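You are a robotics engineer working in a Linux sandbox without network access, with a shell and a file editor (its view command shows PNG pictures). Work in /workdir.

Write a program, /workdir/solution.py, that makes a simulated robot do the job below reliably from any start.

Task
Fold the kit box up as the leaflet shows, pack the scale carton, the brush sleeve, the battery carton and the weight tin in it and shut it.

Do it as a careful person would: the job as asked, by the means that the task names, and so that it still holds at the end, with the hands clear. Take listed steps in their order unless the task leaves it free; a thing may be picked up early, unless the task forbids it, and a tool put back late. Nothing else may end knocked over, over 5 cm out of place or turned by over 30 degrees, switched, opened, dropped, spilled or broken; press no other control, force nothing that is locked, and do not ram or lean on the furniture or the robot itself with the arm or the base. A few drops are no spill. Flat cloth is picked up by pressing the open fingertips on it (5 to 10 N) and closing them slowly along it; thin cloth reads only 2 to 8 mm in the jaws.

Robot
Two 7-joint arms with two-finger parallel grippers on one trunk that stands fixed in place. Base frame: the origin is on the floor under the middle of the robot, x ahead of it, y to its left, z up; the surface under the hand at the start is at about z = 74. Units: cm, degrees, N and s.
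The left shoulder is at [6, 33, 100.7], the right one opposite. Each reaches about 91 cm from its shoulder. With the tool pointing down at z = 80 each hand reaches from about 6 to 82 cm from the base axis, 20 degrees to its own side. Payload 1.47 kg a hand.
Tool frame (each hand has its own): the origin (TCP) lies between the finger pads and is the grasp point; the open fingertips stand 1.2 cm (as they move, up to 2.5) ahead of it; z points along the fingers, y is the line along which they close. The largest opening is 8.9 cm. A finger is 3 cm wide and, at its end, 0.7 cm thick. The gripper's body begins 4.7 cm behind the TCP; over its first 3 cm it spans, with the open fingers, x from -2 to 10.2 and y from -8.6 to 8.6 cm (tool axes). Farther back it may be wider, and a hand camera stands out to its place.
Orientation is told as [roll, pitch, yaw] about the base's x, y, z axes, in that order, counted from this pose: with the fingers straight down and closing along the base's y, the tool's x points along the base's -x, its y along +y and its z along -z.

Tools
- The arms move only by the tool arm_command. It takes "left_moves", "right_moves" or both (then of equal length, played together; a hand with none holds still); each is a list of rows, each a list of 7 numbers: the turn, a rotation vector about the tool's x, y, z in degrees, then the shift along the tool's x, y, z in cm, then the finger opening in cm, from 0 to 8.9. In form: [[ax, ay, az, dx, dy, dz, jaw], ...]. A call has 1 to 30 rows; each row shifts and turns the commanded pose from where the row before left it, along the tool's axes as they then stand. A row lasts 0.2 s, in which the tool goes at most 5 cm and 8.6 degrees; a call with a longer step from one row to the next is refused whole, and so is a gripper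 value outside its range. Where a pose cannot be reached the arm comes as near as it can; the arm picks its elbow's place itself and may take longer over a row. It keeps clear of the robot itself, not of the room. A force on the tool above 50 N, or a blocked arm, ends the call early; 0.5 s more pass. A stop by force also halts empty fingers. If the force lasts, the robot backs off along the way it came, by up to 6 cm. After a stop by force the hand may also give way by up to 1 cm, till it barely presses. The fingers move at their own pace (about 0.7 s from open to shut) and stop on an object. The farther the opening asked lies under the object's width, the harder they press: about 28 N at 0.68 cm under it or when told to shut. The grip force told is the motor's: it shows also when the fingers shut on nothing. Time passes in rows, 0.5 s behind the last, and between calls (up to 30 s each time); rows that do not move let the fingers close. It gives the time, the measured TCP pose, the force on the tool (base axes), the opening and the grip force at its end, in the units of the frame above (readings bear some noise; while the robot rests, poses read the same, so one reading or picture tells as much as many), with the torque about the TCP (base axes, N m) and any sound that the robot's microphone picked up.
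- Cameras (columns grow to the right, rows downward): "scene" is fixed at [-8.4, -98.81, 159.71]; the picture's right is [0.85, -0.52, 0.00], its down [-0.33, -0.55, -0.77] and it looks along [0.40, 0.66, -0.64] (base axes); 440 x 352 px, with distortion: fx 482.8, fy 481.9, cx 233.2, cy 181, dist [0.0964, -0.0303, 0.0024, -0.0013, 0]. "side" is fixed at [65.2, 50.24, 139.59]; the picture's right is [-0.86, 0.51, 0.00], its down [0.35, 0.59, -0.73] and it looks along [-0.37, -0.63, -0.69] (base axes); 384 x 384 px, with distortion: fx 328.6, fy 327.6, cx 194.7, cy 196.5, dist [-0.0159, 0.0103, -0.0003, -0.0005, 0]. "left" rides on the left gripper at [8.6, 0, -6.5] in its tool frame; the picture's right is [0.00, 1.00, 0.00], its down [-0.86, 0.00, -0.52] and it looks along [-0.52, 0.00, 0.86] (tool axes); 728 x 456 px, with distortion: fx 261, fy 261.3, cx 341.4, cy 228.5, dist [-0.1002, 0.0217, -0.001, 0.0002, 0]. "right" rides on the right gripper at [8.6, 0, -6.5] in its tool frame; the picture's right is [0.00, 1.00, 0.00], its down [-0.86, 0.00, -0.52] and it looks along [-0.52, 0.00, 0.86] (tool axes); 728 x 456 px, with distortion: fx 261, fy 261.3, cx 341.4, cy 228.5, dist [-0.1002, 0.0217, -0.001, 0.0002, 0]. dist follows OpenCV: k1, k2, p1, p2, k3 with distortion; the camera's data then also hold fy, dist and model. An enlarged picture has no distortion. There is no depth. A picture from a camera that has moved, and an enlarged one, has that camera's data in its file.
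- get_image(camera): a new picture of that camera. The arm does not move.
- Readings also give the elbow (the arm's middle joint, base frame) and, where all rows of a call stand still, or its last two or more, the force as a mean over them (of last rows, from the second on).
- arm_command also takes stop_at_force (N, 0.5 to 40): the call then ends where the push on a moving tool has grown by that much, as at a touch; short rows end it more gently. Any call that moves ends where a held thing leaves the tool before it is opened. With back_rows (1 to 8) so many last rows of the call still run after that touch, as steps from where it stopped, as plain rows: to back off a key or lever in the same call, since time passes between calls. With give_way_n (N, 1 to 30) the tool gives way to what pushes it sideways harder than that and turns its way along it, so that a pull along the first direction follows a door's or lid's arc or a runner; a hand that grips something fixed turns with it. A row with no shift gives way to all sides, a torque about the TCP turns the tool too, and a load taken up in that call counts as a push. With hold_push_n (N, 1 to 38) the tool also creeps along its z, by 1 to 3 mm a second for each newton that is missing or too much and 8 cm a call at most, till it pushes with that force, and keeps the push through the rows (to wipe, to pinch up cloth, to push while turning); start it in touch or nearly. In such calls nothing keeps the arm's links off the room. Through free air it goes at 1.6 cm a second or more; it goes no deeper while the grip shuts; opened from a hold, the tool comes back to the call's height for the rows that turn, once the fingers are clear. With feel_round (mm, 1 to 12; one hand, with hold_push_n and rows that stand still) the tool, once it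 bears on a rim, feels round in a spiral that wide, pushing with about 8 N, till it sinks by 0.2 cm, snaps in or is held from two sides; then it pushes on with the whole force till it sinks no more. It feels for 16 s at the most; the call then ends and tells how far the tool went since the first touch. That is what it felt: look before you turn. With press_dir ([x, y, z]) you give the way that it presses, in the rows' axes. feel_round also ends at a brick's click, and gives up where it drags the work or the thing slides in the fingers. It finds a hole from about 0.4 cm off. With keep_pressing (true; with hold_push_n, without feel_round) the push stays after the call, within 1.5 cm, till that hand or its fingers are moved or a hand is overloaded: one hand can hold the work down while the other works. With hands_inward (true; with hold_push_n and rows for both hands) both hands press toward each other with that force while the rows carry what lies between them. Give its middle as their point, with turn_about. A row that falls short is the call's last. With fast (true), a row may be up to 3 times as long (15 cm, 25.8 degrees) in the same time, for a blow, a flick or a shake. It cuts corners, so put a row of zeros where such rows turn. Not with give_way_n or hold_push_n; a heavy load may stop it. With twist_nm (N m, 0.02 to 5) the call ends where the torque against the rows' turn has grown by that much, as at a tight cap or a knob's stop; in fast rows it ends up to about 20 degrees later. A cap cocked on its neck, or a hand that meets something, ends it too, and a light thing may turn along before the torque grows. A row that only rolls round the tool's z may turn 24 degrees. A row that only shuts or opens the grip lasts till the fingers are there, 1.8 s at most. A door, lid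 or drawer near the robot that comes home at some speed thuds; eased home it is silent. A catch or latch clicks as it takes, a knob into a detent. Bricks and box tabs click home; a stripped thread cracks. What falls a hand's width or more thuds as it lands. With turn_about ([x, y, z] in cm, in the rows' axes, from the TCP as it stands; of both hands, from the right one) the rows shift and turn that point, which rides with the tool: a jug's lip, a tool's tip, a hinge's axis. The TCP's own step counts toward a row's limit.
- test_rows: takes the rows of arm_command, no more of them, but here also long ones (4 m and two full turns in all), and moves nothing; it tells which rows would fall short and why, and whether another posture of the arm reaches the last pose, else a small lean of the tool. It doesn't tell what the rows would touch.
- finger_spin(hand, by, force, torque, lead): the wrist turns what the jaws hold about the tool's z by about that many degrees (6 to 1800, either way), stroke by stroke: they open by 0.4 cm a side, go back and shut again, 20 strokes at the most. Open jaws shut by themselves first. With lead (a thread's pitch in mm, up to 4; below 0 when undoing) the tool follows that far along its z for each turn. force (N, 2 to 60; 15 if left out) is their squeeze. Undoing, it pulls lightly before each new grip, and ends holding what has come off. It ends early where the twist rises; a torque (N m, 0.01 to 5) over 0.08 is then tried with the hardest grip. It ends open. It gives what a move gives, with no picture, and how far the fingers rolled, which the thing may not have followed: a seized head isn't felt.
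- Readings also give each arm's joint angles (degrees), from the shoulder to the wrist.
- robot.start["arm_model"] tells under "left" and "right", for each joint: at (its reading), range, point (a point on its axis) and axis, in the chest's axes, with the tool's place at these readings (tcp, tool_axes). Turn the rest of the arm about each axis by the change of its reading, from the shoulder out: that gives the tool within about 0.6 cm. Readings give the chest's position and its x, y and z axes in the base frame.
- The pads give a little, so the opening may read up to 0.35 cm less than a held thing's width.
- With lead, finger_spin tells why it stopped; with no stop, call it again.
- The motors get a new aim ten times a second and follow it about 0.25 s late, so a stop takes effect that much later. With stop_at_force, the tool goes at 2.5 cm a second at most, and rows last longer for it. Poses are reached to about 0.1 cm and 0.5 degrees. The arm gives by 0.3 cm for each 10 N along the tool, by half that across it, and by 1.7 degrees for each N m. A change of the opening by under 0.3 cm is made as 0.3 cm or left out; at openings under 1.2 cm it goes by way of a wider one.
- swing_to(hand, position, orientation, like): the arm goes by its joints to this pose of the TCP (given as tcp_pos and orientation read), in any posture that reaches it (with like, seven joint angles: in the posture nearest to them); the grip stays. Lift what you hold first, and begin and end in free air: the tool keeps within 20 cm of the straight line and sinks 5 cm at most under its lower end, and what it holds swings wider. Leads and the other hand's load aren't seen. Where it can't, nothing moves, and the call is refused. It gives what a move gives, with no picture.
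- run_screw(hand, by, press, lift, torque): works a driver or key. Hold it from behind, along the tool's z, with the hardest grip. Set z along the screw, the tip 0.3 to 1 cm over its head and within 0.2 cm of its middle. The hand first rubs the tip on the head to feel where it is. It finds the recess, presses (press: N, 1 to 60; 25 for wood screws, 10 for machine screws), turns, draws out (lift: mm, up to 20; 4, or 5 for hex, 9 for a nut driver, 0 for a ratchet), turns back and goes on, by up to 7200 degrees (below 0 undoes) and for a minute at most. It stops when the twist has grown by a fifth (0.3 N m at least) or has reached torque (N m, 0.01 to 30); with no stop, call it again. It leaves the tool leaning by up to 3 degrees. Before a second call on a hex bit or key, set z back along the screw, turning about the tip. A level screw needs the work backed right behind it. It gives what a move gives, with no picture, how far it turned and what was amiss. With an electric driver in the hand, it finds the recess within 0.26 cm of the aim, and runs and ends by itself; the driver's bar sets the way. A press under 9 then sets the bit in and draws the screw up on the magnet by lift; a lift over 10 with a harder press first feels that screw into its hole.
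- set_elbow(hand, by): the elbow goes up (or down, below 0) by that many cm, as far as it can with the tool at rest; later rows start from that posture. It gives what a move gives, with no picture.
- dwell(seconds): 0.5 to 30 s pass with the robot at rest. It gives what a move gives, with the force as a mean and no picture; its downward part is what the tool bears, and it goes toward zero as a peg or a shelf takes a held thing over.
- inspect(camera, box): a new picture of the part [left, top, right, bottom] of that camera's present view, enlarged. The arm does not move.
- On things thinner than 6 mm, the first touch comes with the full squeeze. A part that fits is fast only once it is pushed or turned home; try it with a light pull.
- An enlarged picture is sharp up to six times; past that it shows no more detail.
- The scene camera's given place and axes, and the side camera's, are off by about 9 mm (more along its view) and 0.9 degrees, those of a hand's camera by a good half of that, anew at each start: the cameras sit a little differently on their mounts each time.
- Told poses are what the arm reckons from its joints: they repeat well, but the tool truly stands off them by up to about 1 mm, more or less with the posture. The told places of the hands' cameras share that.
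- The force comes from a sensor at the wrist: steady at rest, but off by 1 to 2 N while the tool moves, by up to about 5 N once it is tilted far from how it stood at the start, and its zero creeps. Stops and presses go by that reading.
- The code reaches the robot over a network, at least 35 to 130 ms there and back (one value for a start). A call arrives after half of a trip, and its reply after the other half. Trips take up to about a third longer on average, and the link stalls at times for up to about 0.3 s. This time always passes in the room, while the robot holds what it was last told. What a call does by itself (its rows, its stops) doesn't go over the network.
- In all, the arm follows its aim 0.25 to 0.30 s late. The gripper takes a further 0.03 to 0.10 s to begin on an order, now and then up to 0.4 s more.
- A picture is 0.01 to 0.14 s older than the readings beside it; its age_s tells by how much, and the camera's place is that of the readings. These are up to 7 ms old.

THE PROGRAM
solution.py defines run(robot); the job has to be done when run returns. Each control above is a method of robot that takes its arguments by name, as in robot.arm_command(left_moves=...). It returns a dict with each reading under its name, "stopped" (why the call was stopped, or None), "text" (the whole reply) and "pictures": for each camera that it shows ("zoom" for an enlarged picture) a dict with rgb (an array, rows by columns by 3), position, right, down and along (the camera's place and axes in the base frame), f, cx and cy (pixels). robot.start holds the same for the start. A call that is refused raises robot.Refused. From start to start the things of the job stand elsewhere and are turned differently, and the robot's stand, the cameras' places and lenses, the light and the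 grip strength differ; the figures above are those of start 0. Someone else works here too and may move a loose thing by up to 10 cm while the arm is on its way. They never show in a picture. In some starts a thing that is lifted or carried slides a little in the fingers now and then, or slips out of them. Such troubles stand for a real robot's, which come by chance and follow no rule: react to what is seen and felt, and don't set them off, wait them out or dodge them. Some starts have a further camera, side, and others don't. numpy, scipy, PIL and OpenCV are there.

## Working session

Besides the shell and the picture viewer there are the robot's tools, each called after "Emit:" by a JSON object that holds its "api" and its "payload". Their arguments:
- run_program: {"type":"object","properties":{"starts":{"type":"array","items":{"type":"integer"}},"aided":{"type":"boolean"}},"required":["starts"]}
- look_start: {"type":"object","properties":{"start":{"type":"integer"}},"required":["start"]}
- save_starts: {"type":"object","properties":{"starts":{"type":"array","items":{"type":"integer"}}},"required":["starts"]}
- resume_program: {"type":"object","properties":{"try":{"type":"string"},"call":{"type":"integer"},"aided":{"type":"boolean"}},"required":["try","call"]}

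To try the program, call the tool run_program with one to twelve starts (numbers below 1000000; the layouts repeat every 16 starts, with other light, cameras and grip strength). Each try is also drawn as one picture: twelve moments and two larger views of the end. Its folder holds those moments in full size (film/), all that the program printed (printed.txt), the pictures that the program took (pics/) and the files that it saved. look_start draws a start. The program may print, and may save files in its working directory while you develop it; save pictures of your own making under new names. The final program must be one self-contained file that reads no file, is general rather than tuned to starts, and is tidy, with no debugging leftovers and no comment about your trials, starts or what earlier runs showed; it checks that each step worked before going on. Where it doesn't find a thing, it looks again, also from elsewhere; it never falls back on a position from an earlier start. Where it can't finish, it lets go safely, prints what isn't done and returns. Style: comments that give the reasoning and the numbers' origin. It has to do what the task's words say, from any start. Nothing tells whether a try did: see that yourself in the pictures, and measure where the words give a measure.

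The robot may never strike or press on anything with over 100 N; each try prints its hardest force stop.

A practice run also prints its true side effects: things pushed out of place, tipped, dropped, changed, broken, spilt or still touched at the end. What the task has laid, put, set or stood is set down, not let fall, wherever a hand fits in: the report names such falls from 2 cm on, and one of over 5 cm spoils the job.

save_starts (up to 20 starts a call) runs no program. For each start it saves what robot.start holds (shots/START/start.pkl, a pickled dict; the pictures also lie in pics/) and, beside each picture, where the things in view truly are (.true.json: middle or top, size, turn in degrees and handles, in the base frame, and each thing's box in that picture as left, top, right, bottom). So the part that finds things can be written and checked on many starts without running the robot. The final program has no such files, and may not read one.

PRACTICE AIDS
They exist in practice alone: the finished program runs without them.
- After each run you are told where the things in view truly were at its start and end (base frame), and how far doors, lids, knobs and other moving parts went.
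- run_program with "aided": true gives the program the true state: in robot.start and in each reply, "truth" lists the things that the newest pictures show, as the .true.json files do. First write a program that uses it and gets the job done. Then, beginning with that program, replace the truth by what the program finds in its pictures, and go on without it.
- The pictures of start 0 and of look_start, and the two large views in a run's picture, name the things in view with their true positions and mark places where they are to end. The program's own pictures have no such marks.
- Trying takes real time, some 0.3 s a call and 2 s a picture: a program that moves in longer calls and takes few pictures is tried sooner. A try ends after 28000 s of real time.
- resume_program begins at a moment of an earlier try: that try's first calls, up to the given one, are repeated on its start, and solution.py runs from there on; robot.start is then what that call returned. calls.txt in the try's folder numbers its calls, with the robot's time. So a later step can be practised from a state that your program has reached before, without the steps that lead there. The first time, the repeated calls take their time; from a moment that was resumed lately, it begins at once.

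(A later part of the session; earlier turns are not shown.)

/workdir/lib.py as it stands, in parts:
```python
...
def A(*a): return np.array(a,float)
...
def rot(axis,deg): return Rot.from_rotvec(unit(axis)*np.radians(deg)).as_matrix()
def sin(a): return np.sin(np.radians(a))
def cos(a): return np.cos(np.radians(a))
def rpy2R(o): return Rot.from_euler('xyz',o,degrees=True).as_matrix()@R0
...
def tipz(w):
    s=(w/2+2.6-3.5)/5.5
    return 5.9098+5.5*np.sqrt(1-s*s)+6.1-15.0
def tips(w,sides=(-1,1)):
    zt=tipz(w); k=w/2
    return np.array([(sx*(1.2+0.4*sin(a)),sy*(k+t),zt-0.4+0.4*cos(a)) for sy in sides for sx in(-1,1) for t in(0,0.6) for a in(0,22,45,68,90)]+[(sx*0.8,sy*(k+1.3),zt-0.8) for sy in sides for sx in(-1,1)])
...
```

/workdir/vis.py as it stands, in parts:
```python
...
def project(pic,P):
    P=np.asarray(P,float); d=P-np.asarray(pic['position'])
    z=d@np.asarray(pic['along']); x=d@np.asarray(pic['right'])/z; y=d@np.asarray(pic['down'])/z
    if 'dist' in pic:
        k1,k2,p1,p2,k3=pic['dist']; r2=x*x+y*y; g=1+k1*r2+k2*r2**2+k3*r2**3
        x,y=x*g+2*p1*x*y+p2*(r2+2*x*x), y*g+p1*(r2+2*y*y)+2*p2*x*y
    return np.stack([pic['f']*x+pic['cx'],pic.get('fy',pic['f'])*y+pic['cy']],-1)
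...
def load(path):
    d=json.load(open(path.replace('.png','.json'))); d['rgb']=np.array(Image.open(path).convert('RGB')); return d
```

```bash
cd /workdir && cat lib.py
```

```text
import numpy as np, pickle, cv2
from PIL import Image
from scipy.spatial.transform import Rotation as Rot
np.set_printoptions(precision=2,suppress=True,linewidth=200)
R0=np.diag([-1.,1.,-1.]); UP=np.array([0,0,1.]); TZ=74.0
SH={'left':np.array([6,33.]),'right':np.array([6,-33.])}
def A(*a): return np.array(a,float)
def unit(v): v=np.asarray(v,float); return v/np.linalg.norm(v)
def rot(axis,deg): return Rot.from_rotvec(unit(axis)*np.radians(deg)).as_matrix()
def sin(a): return np.sin(np.radians(a))
def cos(a): return np.cos(np.radians(a))
def rpy2R(o): return Rot.from_euler('xyz',o,degrees=True).as_matrix()@R0
def R2rpy(R): return Rot.from_matrix(R@R0).as_euler('xyz',degrees=True)
def frame(z,x):
    z=unit(z); x=np.asarray(x,float); x=unit(x-z*(x@z)); return np.stack([x,np.cross(z,x),z],1)
def hand(cam,lean_to=None,lean=0):
    """fingers down, camera toward cam; then the wrist leans toward lean_to"""
    R=frame(-UP,cam)
    return rot(np.cross(UP,lean_to),lean)@R if lean else R
def tipz(w):
    s=(w/2+2.6-3.5)/5.5
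    return 5.9098+5.5*np.sqrt(1-s*s)+6.1-15.0
def tips(w,sides=(-1,1)):
    zt=tipz(w); k=w/2
    return np.array([(sx*(1.2+0.4*sin(a)),sy*(k+t),zt-0.4+0.4*cos(a)) for sy in sides for sx in(-1,1) for t in(0,0.6) for a in(0,22,45,68,90)]+[(sx*0.8,sy*(k+1.3),zt-0.8) for sy in sides for sx in(-1,1)])
def lowest(p,R,w):
    zt=tipz(w); k=w/2
    pts=[(x,y*sy,z) for sy in(-1,1) for x,y,z in [(0.8,5.3+k*0.8,zt-6-k*0.4),(-0.8,5.3+k*0.8,zt-6-k*0.4),(2.2,5.3,-4.6),(-2.2,5.3,-4.6),(9.6,1.6,-6.2),(11.4,1.6,-8.7),(-5.8,1.6,-8)]]
    return (p+np.vstack([pts,tips(w)])@R.T)[:,2].min()
class Bot:
    def __init__(s,robot):
        s.r=robot; s.last=robot.start; s.truth={}; s.cmd={}; s.jaw={}
        s.note(robot.start)
        for h in('left','right'): s.sync(h); s.jaw[h]=min(8.9,max(0,s.last[h+'_grip_width']+0.02))
        s.see()
    def note(s,r):
        if 'left_tcp_pos' in r: s.last=r
        for t in r.get('truth') or []: s.truth[t['name']]=t
        return r
    def pose(s,h): return A(*s.last[h+'_tcp_pos']),rpy2R(s.last[h+'_orientation'])
    def sync(s,h): s.cmd[h]=s.pose(h)
    def F(s,h): return A(*s.last[h+'_force'])
    def rows(s,paths,step=4.0,turn=8.0):
        n=len(next(iter(paths.values()))); out={h:[] for h in paths}; cur={h:s.cmd[h]+(s.jaw[h],) for h in paths}; ends={h:[] for h in paths}
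        for i in range(n):
            k=1
            for h in paths:
                p,R,j=paths[h][i]; k=max(k,int(np.ceil(np.linalg.norm(p-cur[h][0])/step-1e-6)),int(np.ceil(np.degrees(Rot.from_matrix(cur[h][1].T@R).magnitude())/turn-1e-6)))
            for h in paths:
                p,R,j=paths[h][i]; p0,Ra,j0=cur[h]; rv=Rot.from_matrix(Ra.T@R).as_rotvec()/k; Rc=Ra
                if j is None: j=j0
                for m in range(k):
                    out[h].append([float(x) for x in (*np.degrees(rv),*(Rc.T@(p-p0)/k),j)]); Rc=Rc@Rot.from_rotvec(rv).as_matrix()
                    ends[h].append((p0+(p-p0)*(m+1)/k,Rc,j))
                cur[h]=(p,R,j)
        return out,ends
    def go(s,paths,step=4.0,turn=8.0,free=False,**kw):
        out,ends=s.rows(paths,step,turn); n=len(next(iter(out.values())))
        if 'stop_at_force' not in kw and 'hold_push_n' not in kw:
            for h in ends:
                z=min(lowest(*e) for e in ends[h])
                if z<73.3: print('FLOOR',h,z); raise SystemExit
        for a in range(0,n,30):
            r=s.note(s.r.arm_command(**{h+'_moves':out[h][a:a+30] for h in out},**kw))
            for h in out:
                e=ends[h][min(a+30,n)-1]; s.cmd[h]=e[:2]; s.jaw[h]=e[2]
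                if r['stopped'] or 'hold_push_n' in kw: s.sync(h)
            bad=[k+': '+str(r[k])[:250] for k in r if 'reach' in k or 'short' in k or 'clear' in k]
            if bad: print('SHORT',bad); s.log('short',h); raise SystemExit
            if r['stopped']:
                if 'stop_at_force' not in kw and not free: print('STOP',r['stopped']); s.log('stop',h); raise SystemExit
                break
            for k in r:
                if 'sound' in k or 'heard' in k: print('SOUND',k,r[k])
        return r
    def move(s,h,p=None,R=None,j=None,**kw):
        return s.go({h:[(s.cmd[h][0] if p is None else A(*p),s.cmd[h][1] if R is None else R,j)]},**kw)
    def shift(s,h,d,**kw): return s.move(h,s.cmd[h][0]+d,**kw)
    def travel(s,h,p,R,j=None):
        """free move; the roll goes the way round that keeps the camera from pointing at the shoulder"""
        def split(p,R):
            ax=np.cross(-UP,R[:,2]); n=np.linalg.norm(ax); rv=ax/n*np.arctan2(n,-R[2,2]) if n>1e-9 else ax
            x=Rot.from_rotvec(-rv).apply(R[:,0]); d=SH[h]-p[:2]; sh=np.degrees(np.arctan2(d[1],d[0]))%360
            return rv,sh+(np.degrees(np.arctan2(x[1],x[0]))-sh)%360
        p0,Ra=s.cmd[h]; (r0,y0),(r1,y1)=split(p0,Ra),split(p,R)
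        n=max(1,int(np.ceil(max(np.linalg.norm(p-p0)/3.5,(abs(y1-y0)+np.degrees(np.linalg.norm(r1-r0)))/7.9))))
        path=[(p0+(p-p0)*t,Rot.from_rotvec(r0+(r1-r0)*t).as_matrix()@frame(-UP,A(cos(y0+(y1-y0)*t),sin(y0+(y1-y0)*t),0)),j) for t in np.arange(1,n+1)/n]
        s.go({h:path}); s.sync(h); s.move(h,p,R)
    def dwell(s,t): return s.note(s.r.dwell(seconds=t))
    def pic(s,cam,name=None,box=None):
        r=s.note(s.r.inspect(camera=cam,box=box) if box else s.r.get_image(camera=cam)); p=r['pictures']['zoom' if box else cam]
        if name: Image.fromarray(p['rgb']).save(name+'.png'); pickle.dump(dict(p,truth=s.truth,read={k:v for k,v in s.last.items() if k.startswith(('left_','right_'))}),open(name+'.pkl','wb'))
        return p
    def see(s):
        t=s.truth['kit box']; s.c=A(t['centre'][0],t['centre'][1],TZ); s.B=rot(UP,t['yaw']+180)
    def W(s,*p): return s.c+s.B@A(*p).ravel()
    def L(s,p): return s.B.T@(p-s.c)
    def bgo(s,h,path,**kw): return s.go({h:[(s.W(p),s.B@R,j) for p,R,j in path]},**kw)
    def ang(s):
        t=s.truth['kit box']
        return f"box {t['centre']} {t['yaw']:.0f} t{t['tilt']} | "+' '.join(f"{''.join(w[0] for w in n.split()[2:]) if n!='kit box lid' else 'lid'}={t['now']:.0f}" for n,t in sorted(s.truth.items()) if 'now' in t and abs(t['now'])>1.4)
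    def log(s,tag,h):
        print(tag,f"t{s.last['time']:.0f}",s.L(s.pose(h)[0]),'F',s.B.T@s.F(h),f"w{s.last[h+'_grip_width']}",s.ang())
U=A(1,0,0); V=A(0,1,0)
def hold(b,h,u,v,to,lean=45,w=3.0,force=35,z=0.3,cam=None):
    R=hand(-to if cam is None else cam,to,lean); T=tips(w)@R.T; low=T[T[:,2]<T[:,2].min()+1e-6].mean(0)
    p=A(u,v,z)-low
    b.travel(h,b.W(p+A(0,0,12)),b.B@R,w); b.move(h,b.W(p+A(0,0,0.4)))
    kw=dict(hold_push_n=force,keep_pressing=True,press_dir=list(R.T@-UP))
    b.go({h:[b.cmd[h]+(None,)]*10},**kw)
    b.go({h:[(b.cmd[h][0]+b.F(h)*A(1,1,0)/20,b.cmd[h][1],None)]*4},**kw); b.log('hold',h); b.see()
def unhold(b,h):
    b.go({h:[b.cmd[h]+(None,)]*3},hold_push_n=1,press_dir=list(b.cmd[h][1].T@-UP)); b.shift(h,A(0,0,2),free=True); b.sync(h); b.shift(h,A(0,0,11)); b.log('unhold',h)
def stroke(b,h,E,e,L,cam,force,angles,w=4.0,lean=6):
    R=hand(cam,e,lean); sy=np.sign(R[:,1]@e); pad=R@A(0,sy*w/2,tipz(w)); p0=E+e*0.6-pad
    b.travel(h,b.W(p0+UP*6),b.B@R,w); b.move(h,b.W(p0+UP*0.35)); zero=b.F(h)
    down=dict(hold_push_n=6,press_dir=list(R.T@-UP),free=True)
    b.go({h:[b.cmd[h]+(None,)]*4},**down)
    b.shift(h,b.B@-e*(0.7+force/16),step=0.12,**down); f0=b.B.T@b.F(h)
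    kw=dict(hold_push_n=force,press_dir=list(R.T@-e),free=True); arc=lambda a:b.B@(e*cos(a)+UP*sin(a))*L
    n=0
    for a0,a1 in zip([0]+angles,angles):
        p=b.cmd[h][0]-arc(a0); r=b.go({h:[(p+arc(a),b.cmd[h][1],None) for a in np.linspace(a0,a1,min(int(L*(a1-a0)/8),30))]},**kw)
        b.log(f'stroke {force} {a1} {f0[:2]@e[:2]:.1f} {r["stopped"]}',h)
        if np.linalg.norm(b.F(h)-zero)<1.3: break
        n+=1
    p=b.L(b.cmd[h][0]); b.move(h,b.W(p+e*((p0-p)@e)),step=0.7,free=True); b.shift(h,UP*1,free=True); b.sync(h); b.see()
    return n
def lift(b,h,H,e,L,cam,L1=None):
    E=H*A(1,1,0)+e*L
    for k in range(4):
        if stroke(b,h,E,e,L1 or L,cam,13,[25,40])<1: continue
        if stroke(b,h,E,e,L,cam,5,[35,62])==2: return
    raise SystemExit
def push_pose(H,e,L,a,r,R,w=0.0):
    """leading finger against the outer face of a flap standing at a degrees"""
    t=e*cos(a)+UP*sin(a); n=e*sin(a)-UP*cos(a); sy=-np.sign(R[:,1]@e)
    if a<=90:
        E=H+t*L+n*0.15; over=min(E[2]-0.2,np.interp(a,[40,90],[2.4,L-r+0.8]))
        return E-e*np.interp(a,[15,30,60,90],[0,0.3,0.3,0])-R@A(0,sy*(w/2+1.3),tipz(w)-over),R,w
    T=tips(w,(sy,))@R.T; d=T@n; k=T[d<d.min()+0.2].mean(0); k=k+n*(d.min()-k@n)
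    return H+t*r+n*0.15-k,R,w
def push_over(b,h,H,e,L,cam,top,r,wait):
    R=hand(cam); at=lambda a:push_pose(H,e,L,a,r,R)
    p=at(15)[0]+e*0.8; b.bgo(h,[(p+UP*7,R,0.0),(p,R,0.0)],step=2)
    b.bgo(h,[at(a) for a in list(range(15,int(top),5))+[top]]); b.log(top,h)
    b.dwell(wait)
    b.bgo(h,[at(a) for a in range(int(top),69,-8)]); b.shift(h,UP*6); b.log('rest',h); b.see()
def side(b,sg,wait=12):
    h='right'; H=A(sg*9.65,-3,0.15); e=U*sg
    lift(b,h,H,e,5.35,-V)
    push_over(b,h,H,e,5.35,-V,137,4.2,wait)
def ear(b,h,sg,ev,top,wait,z=2.4,r=4.2):
    R=hand(V*ev); H=A(sg*9.65,ev*7.33,0); n0=U*-sg; t0=V*ev
    def at(a,du=0):
        t=t0*cos(a)+n0*sin(a); n=n0*cos(a)-t0*sin(a)
        T=tips(0)@R.T; T[:,2]=0; d=T@n; k=T[d>d.max()-0.3].mean(0); k=k+n*(d.max()-k@n)
        return (H+t*r-n*0.15-k-n0*du+UP*(z+tipz(0)),R,0.0)
    p=at(0,2.6)[0]; b.travel(h,b.W(p+UP*6),b.B@R,0.0); b.move(h,b.W(p))
    b.bgo(h,[at(0,1.3)]+[at(a) for a in list(range(0,int(top),10))+[top]],step=1); b.log('ear',h); b.dwell(wait)
    b.bgo(h,[at(a) for a in range(int(top),59,-15)],step=1.5); b.shift(h,UP*6); b.log('rest',h); b.see()
def front(b):
    h='left'; H=A(0,7.65,0.15); cam=U
    lift(b,h,H,V,11.22,cam,5.9)
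    b.log('lifted',h)
    R=hand(cam); at=lambda a:push_pose(H,V,11.2,a,9.8,R,float(np.interp(a,[45,80],[0,6.5])))
    p=at(12)[0]+V*0.8; b.bgo(h,[(p+UP*10,R,0.0),(p,R,0.0)],step=2); b.bgo(h,[at(a) for a in range(12,91,3)]); b.log('f90',h)
    H2=A(0,7.65,5.48); at=lambda a:push_pose(H2,V,5.9,a,4.3,hand(cam,V,np.interp(a,[100,170],[0,15])),6.5)
    for rng in(range(95,136,5),range(140,181,5)): b.bgo(h,[at(a) for a in rng]); b.log(rng[-1],h)
    b.pic('right','f180')
    def pinch(f):
        R=hand(cam,V,np.interp(f,[10,70],[15,0])); r=3.4; sy=np.sign(R[:,1]@V)
        k=A(0,6.96-r*cos(f)-0.15*sin(f),5.48-r*sin(f)+0.15*cos(f)); w=(7.8+np.interp(f,[0,30],[1.0,0])-k[1])/abs(R[1,1])
        return k-R@A(0,-sy*w/2,tipz(w)),R,float(w)
    for rng in(range(0,31,6),range(36,61,6),range(65,81,5),(85,90,90)): b.bgo(h,[pinch(a) for a in rng],step=1); b.log(rng[-1],h)
    b.move(h,j=0.0); b.log('shut',h)
```

```bash
cd /workdir && cat exp/e8.py && echo ------- && cat exp/e10.py && cat mk.sh && cat lay.py && cat vis.py && cat mont.py && ls runs | tail -8 && ls
```

```text
def run(robot):
    b=Bot(robot); h='right'
    b.travel(h,b.W(-13,-12,28),b.B@hand(-V),0.0)
    hold(b,'left',0,4,V,w=2.0)
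    side(b,-1)
    b.shift(h,UP*6); b.move(h,b.W(-8,-10,20)); b.move(h,b.W(14,-10,20))
    side(b,1)
    b.move(h,b.W(10,-12,16))
    ear(b,h,1,-1,148,8)
    ear(b,h,-1,-1,148,8)
    unhold(b,'left'); b.travel('left',b.W(0,20,20),b.B@hand(V),0.0)
    b.move(h,b.W(0,-14,18)); hold(b,'right',0,-4.5,-V,30,0.0,cam=U)
    ear(b,'left',1,1,148,8)
    ear(b,'left',-1,1,148,8); b.pic('right','ears')
    front(b)
-------
def run(robot):
    b=Bot(robot); b.jaw={'left':0.0,'right':0.0}
    front(b)
#!/bin/sh
cat /workdir/lib.py "$@" > /workdir/solution.py
import json,glob,numpy as np
def truth(s):
    T={}
    for f in glob.glob(f'shots/{s}/pics/*.true.json'):
        d=json.load(open(f))
        for t in (d if isinstance(d,list) else d.get('things',d)): T[t['name']]=t
    return T
import numpy as np, cv2, pickle, json
from PIL import Image
def project(pic,P):
    P=np.asarray(P,float); d=P-np.asarray(pic['position'])
    z=d@np.asarray(pic['along']); x=d@np.asarray(pic['right'])/z; y=d@np.asarray(pic['down'])/z
    if 'dist' in pic:
        k1,k2,p1,p2,k3=pic['dist']; r2=x*x+y*y; g=1+k1*r2+k2*r2**2+k3*r2**3
        x,y=x*g+2*p1*x*y+p2*(r2+2*x*x), y*g+p1*(r2+2*y*y)+2*p2*x*y
    return np.stack([pic['f']*x+pic['cx'],pic.get('fy',pic['f'])*y+pic['cy']],-1)
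def ortho(pic,c,yaw,ur,vr,s,z):
    a=np.radians(yaw); eu=np.array([np.cos(a),np.sin(a),0]); ev=np.array([-np.sin(a),np.cos(a),0])
    u=np.arange(ur[0],ur[1],1/s); v=np.arange(vr[0],vr[1],1/s)
    U,V=np.meshgrid(u,v,indexing='ij')
    P=np.array([c[0],c[1],z])+U[...,None]*eu+V[...,None]*ev
    q=project(pic,P).astype(np.float32)
    return cv2.remap(pic['rgb'],q[...,0],q[...,1],cv2.INTER_CUBIC)
def load(path):
    d=json.load(open(path.replace('.png','.json'))); d['rgb']=np.array(Image.open(path).convert('RGB')); return d
import sys,glob
from PIL import Image, ImageDraw
def mont(files,out='v/m.png',cols=2,w=728):
    ims=[Image.open(f).convert('RGB') for f in files]
    ims=[im.resize((w,int(im.size[1]*w/im.size[0])),Image.LANCZOS) for im in ims]
    h=max(i.size[1] for i in ims); rows=(len(ims)+cols-1)//cols
    W=Image.new('RGB',(w*cols,h*rows))
    for k,(im,f) in enumerate(zip(ims,files)):
        ImageDraw.Draw(im).text((3,3),f.split('/')[-1],fill=(255,255,0)); W.paste(im,((k%cols)*w,(k//cols)*h))
    W.save(out)
if __name__=='__main__':
    cols,w=int(sys.argv[1]),int(sys.argv[2]); mont(sys.argv[3:],cols=cols,w=w)
029_start7
030_start7
031_start7
032_start7
033_start7
034_start7
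035_start7
036_start7
exp
last.sh
lay.py
lib.py
mk.sh
mont.py
pics
runs
shots
solution.py
start0
v
vis.py
```

```bash
cd /workdir && ls v runs/036_start7 runs/036_start7/film runs/036_start7/pics; cat runs/036_start7/printed.txt; tail -25 runs/036_start7/calls.txt | cut -c1-200; cat last.sh
```

```text
runs/036_start7:
calls.txt
f180.pkl
f180.png
film
film.png
pics
printed.txt
solution.py

runs/036_start7/film:
00_258s.png
01_258s.png
02_274s.png
03_274s.png
04_274s.png
05_293s.png
06_293s.png
07_312s.png
08_312s.png
09_312s.png
10_324s.png
11_324s.png

runs/036_start7/pics:
156_right.json
156_right.png

v:
leaf_a.png
leaf_b.png
leaf_c.png
m.png
ortho.png
rights.png
scenes.png
stroke 13 25 12.1 None t274 [ 0.17 16.31  4.83] F [ 0.4  11.49  1.7 ] w4.24 box [44.7, -18.7, 74.1] -178 t0 | fw=2 iw=10 lbe=83 lfe=83 ls=77 rbe=84 rfe=83 rs=79 wt=10
stroke 13 40 12.1 None t277 [ 0.2  15.42  6.19] F [-0.14 10.41  3.2 ] w4.2 box [44.7, -18.7, 74.1] -178 t0 | iw=16 lbe=83 lfe=83 ls=77 rbe=84 rfe=83 rs=79 wt=24
stroke 5 35 4.3 None t293 [ 0.06 14.45  8.69] F [ 0.2   2.79 -0.6 ] w4.04 box [44.7, -18.7, 74.1] -178 t0 | fw=24 iw=10 lbe=83 lfe=83 ls=77 rbe=84 rfe=83 rs=79 wt=18
stroke 5 62 4.3 None t300 [ 0.06 10.1  12.19] F [-0.04  1.8   0.1 ] w4.04 box [44.7, -18.7, 74.1] -178 t0 | fw=54 iw=10 lbe=83 lfe=83 ls=77 rbe=84 rfe=83 rs=79 wt=17
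lifted t304 [ 0.02 17.74 13.23] F [-0.09  0.2  -0.4 ] w4.0 box [44.7, -18.7, 74.1] -178 t0 | fw=22 iw=2 lbe=83 lfe=83 ls=77 rbe=84 rfe=83 rs=79 wt=7
f90 t312 [-0.   12.32 11.11] F [-0.45  1.52 -0.3 ] w6.44 box [44.7, -18.7, 74.1] -178 t0 | fw=81 iw=8 lbe=83 lfe=87 ls=77 rbe=84 rfe=87 rs=78 wt=15
135 t314 [-0.    8.85 10.05] F [0.58 2.28 0.9 ] w6.53 box [44.7, -18.7, 74.1] -178 t0 | fw=94 iw=12 lbe=83 lfe=106 ls=77 rbe=84 rfe=108 rs=78 wt=21
180 t317 [0.06 6.92 7.18] F [0.51 0.38 6.2 ] w6.76 box [44.7, -18.7, 74.1] -178 t0 | fw=93 iw=14 lbe=83 lfe=106 ls=77 rbe=84 rfe=106 rs=78 wt=45
30 t319 [0.23 6.43 6.35] F [0.01 5.9  8.8 ] w4.36 box [44.7, -18.7, 74.1] -178 t0 | fw=94 iw=10 lbe=83 lfe=111 ls=79 rbe=84 rfe=111 rs=79 wt=44
60 t320 [0.29 6.48 5.99] F [-0.75  4.43 14.6 ] w3.2 box [44.7, -18.7, 74.1] -178 t0 | fw=97 iw=12 lbe=83 lfe=124 ls=74 rbe=84 rfe=137 rs=78 wt=52
80 t322 [0.29 6.48 5.95] F [-2.12  2.28 18.5 ] w3.12 box [44.7, -18.7, 74.1] -178 t0 | fw=97 iw=12 lbe=83 lfe=126 ls=74 rbe=84 rfe=137 rs=77 wt=53
STOP stopped in row 3 (left hand): the held thing left the tool; the commanded pose is now the measured one
stop t324 [0.28 6.61 5.97] F [-0.85  1.33  1.5 ] w3.12 box [44.7, -18.7, 74.1] -178 t0 | fw=95 iw=10 lbe=83 lfe=123 ls=74 rbe=84 rfe=120 rs=77 wt=57
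102 265.3 s arm_command
103 266.8 s arm_command
104 270.1 s arm_command
105 274.4 s arm_command
106 277.3 s arm_command
107 278.7 s arm_command
108 279.6 s arm_command
109 280.5 s arm_command
110 281.4 s arm_command
111 282.4 s arm_command
112 283.9 s arm_command
113 286.4 s arm_command
114 293.1 s arm_command
115 299.8 s arm_command
116 302.6 s arm_command
117 303.5 s arm_command
118 305.6 s arm_command
119 311.7 s arm_command
120 314.1 s arm_command
121 316.6 s arm_command
122 316.7 s get_image
123 318.8 s arm_command
124 320.5 s arm_command
125 322.0 s arm_command
126 323.8 s arm_command
#!/bin/sh
ls -d /workdir/runs/* | tail -${1:-1} | head -1
```

View /workdir/start0/pics/000_scene.png

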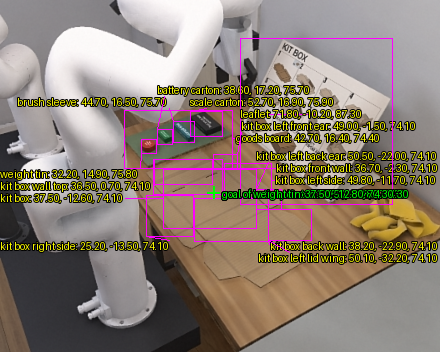

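View /workdir/runs/036_start7/f180.png

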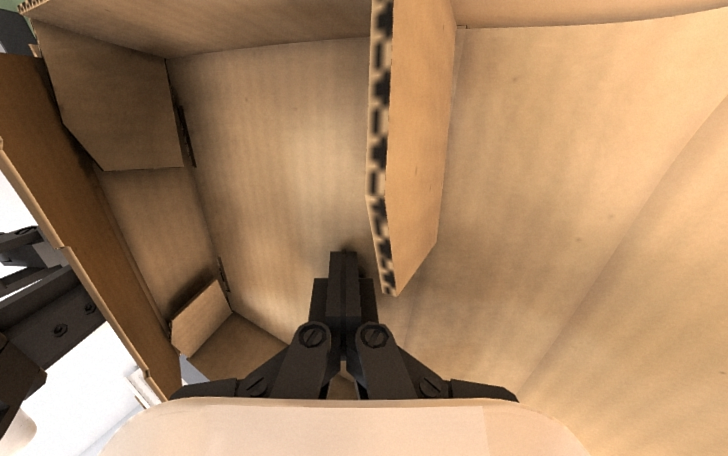

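```bash
cd /workdir && python mont.py 3 520 v/leaf_a.png v/leaf_b.png v/leaf_c.png && python -c "
from PIL import Image
for n in 'abc': print(Image.open(f'/workdir/v/leaf_{n}.png').size)"
```

```text
(1800, 1440)
(1800, 1440)
(1800, 1440)
```

View /workdir/v/m.png

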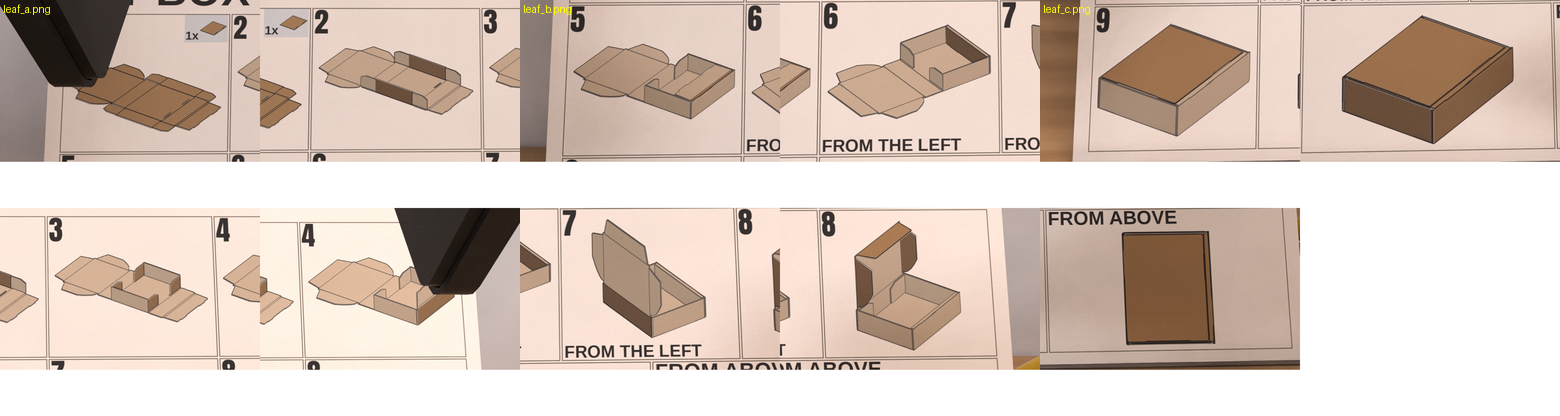

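```bash
cd /workdir && python -c "
from PIL import Image
im=Image.open('runs/036_start7/film.png'); print(im.size)
im=Image.open('runs/036_start7/film/11_324s.png'); print(im.size)
"
```

```text
(1280, 1000)
(640, 400)
```

View /workdir/runs/036_start7/film.png

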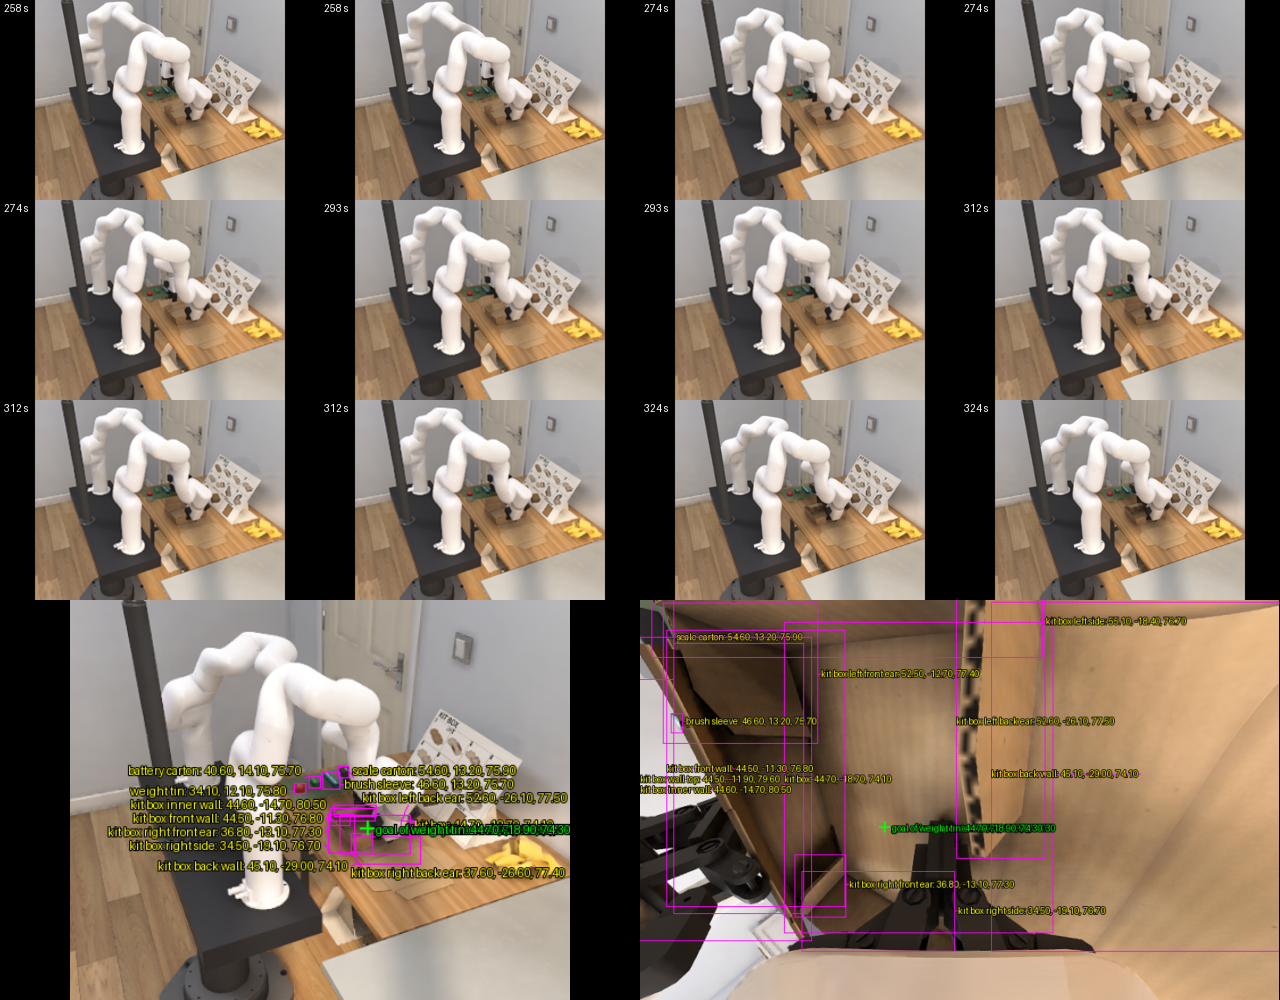

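```bash
cd /workdir && python -c "
import pickle,numpy as np,cv2
from lib import *
from vis import project
p=pickle.load(open('runs/036_start7/f180.pkl','rb'))
print(p['read'])
for n in ['kit box','kit box front wall','kit box wall top','kit box inner wall','kit box left front ear']:
    print(p['truth'][n])
P=A(*p['read']['left_tcp_pos']);R=rpy2R(p['read']['left_orientation']);w=p['read']['left_grip_width']
im=p['rgb'].copy()
for q in project(p,P+tips(w)@R.T): cv2.circle(im,(int(q[0]),int(q[1])),1,(255,0,0),-1)
Image.fromarray(im[100:456,0:300]).resize((900,1068),Image.LANCZOS).save('v/m.png')
print(p['position'])
"
```

```text
{'left_tcp_pos': [44.52, -11.78, 81.18], 'left_orientation': [15.6, 0.2, -178.0], 'left_force': [0.5, 0.4, 6.2], 'left_wrist_torque': [-0.3, 0.04, 0.0], 'left_grip_width': 6.76, 'left_gripper_force': 2.8, 'left_joint angles': [58.4, 28.4, -12.1, 110.0, 29.0, 33.2, 27.1], 'left_elbow': [16.6, 17.91, 124.0], 'right_tcp_pos': [44.69, -24.01, 76.4], 'right_orientation': [-30.7, 0.9, -177.7], 'right_force': [-1.9, -1.6, 34.9], 'right_still pressing with': 35, 'right_wrist_torque': [0.44, 0.18, -0.03], 'right_grip_width': 0.0, 'right_gripper_force': 19.7, 'right_joint angles': [6.4, 13.5, -4.7, 141.0, 55.8, 39.6, -49.0], 'right_elbow': [17.89, -32.1, 128.0]}
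{'name': 'kit box', 'centre': [44.7, -18.7, 74.1], 'size': [19.3, 15.3, 0.3], 'yaw': -178.0, 'tilt': 0, 'foot_top_z': [74.0, 74.3]}
{'name': 'kit box front wall', 'centre': [44.5, -11.2, 76.8], 'moves': 'turns', 'axis': [1.0, 0.04, 0.0], 'pivot': [44.5, -11.1, 74.1], 'now': 93.4, 'shut_open': [90.0, 0.0]}
{'name': 'kit box wall top', 'centre': [44.5, -11.6, 79.7], 'moves': 'turns', 'axis': [1.0, 0.04, 0.0], 'pivot': [44.5, -11.4, 79.4], 'now': 45.0, 'shut_open': [90.0, 0.0]}
{'name': 'kit box inner wall', 'centre': [44.6, -14.2, 81.1], 'handles': [[44.6, -15.8, 81.9]], 'moves': 'turns', 'axis': [1.0, 0.04, 0.0], 'pivot': [44.5, -11.9, 79.9], 'now': 14.5, 'shut_open': [90.0, 0.0]}
{'name': 'kit box left front ear', 'centre': [52.0, -12.0, 77.4], 'handles': [[49.6, -12.7, 76.8]], 'moves': 'turns', 'axis': [0.22, 0.01, 0.98], 'pivot': [54.7, -11.0, 76.8], 'now': 106.0, 'shut_open': [90.0, 0.0]}
[ 53.35 -26.95  82.15]
```

View /workdir/v/m.png

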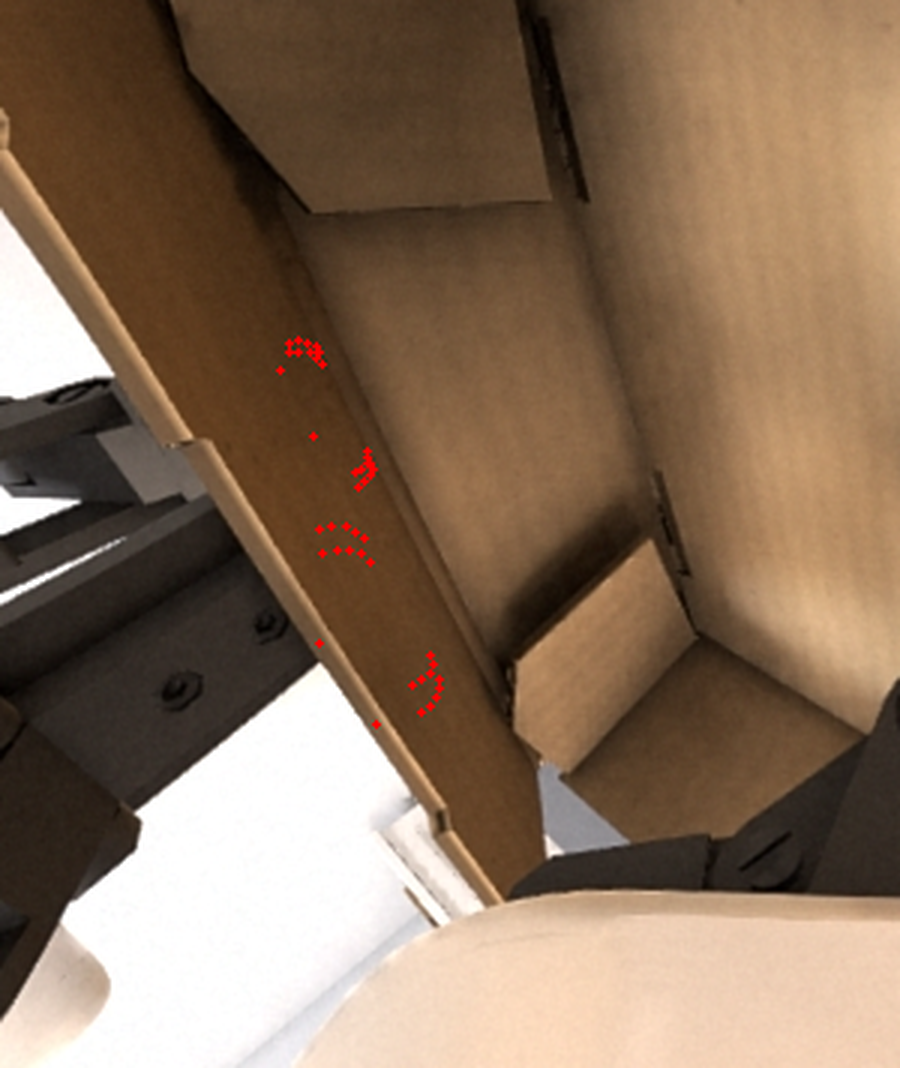

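```bash
cd /workdir && cat > /tmp/o.py <<'E'
import pickle,numpy as np,cv2,sys
sys.path.insert(0,'/workdir')
from lib import *
from vis import project
p=pickle.load(open('runs/036_start7/f180.pkl','rb'))
P=A(*p['read']['left_tcp_pos']);R=rpy2R(p['read']['left_orientation']);w=p['read']['left_grip_width']
S=3
im=np.array(Image.fromarray(p['rgb']).resize((728*S,456*S),Image.LANCZOS))
def line(pts,c):
    pts=np.array(pts); pts=np.vstack([np.linspace(a,b,10) for a,b in zip(pts[:-1],pts[1:])])
    q=(project(p,pts)+0.5)*S; cv2.polylines(im,[q.astype(np.int32)],False,c,1)
zt=tipz(w)
for sy,c in((1,(255,0,0)),(-1,(0,255,0))):
    for x in(-0.8,0.8):
        line([P+R@A(x,sy*y,z) for y,z in[(3.5,-9.09),(w/2+2.6,zt-6.1),(w/2+1.3,zt-3.9),(w/2+1.3,zt-0.8),(w/2,zt),(w/2,zt-3.9)]],c)
c=A(44.7,-18.7,74);B=rot(UP,2)
v0,z0=7.65,0.15; a=93.4;v1,z1=v0+5.33*cos(a),z0+5.33*sin(a);a+=45;v2,z2=v1+.69*cos(a),z1+.69*sin(a);a+=14.5;v3,z3=v2+5.2*cos(a),z2+5.2*sin(a)
for v,z,u in[(v0,z0,9.7),(v1,z1,9.7),(v2,z2,9.3),(v3,z3,9.05)]: line([c+B@A(-u,v,z),c+B@A(u,v,z)],(0,255,255))
Image.fromarray(im[:,0:1000]).save('v/m.png')
E
python /tmp/o.py
```

```text
(no output)
```

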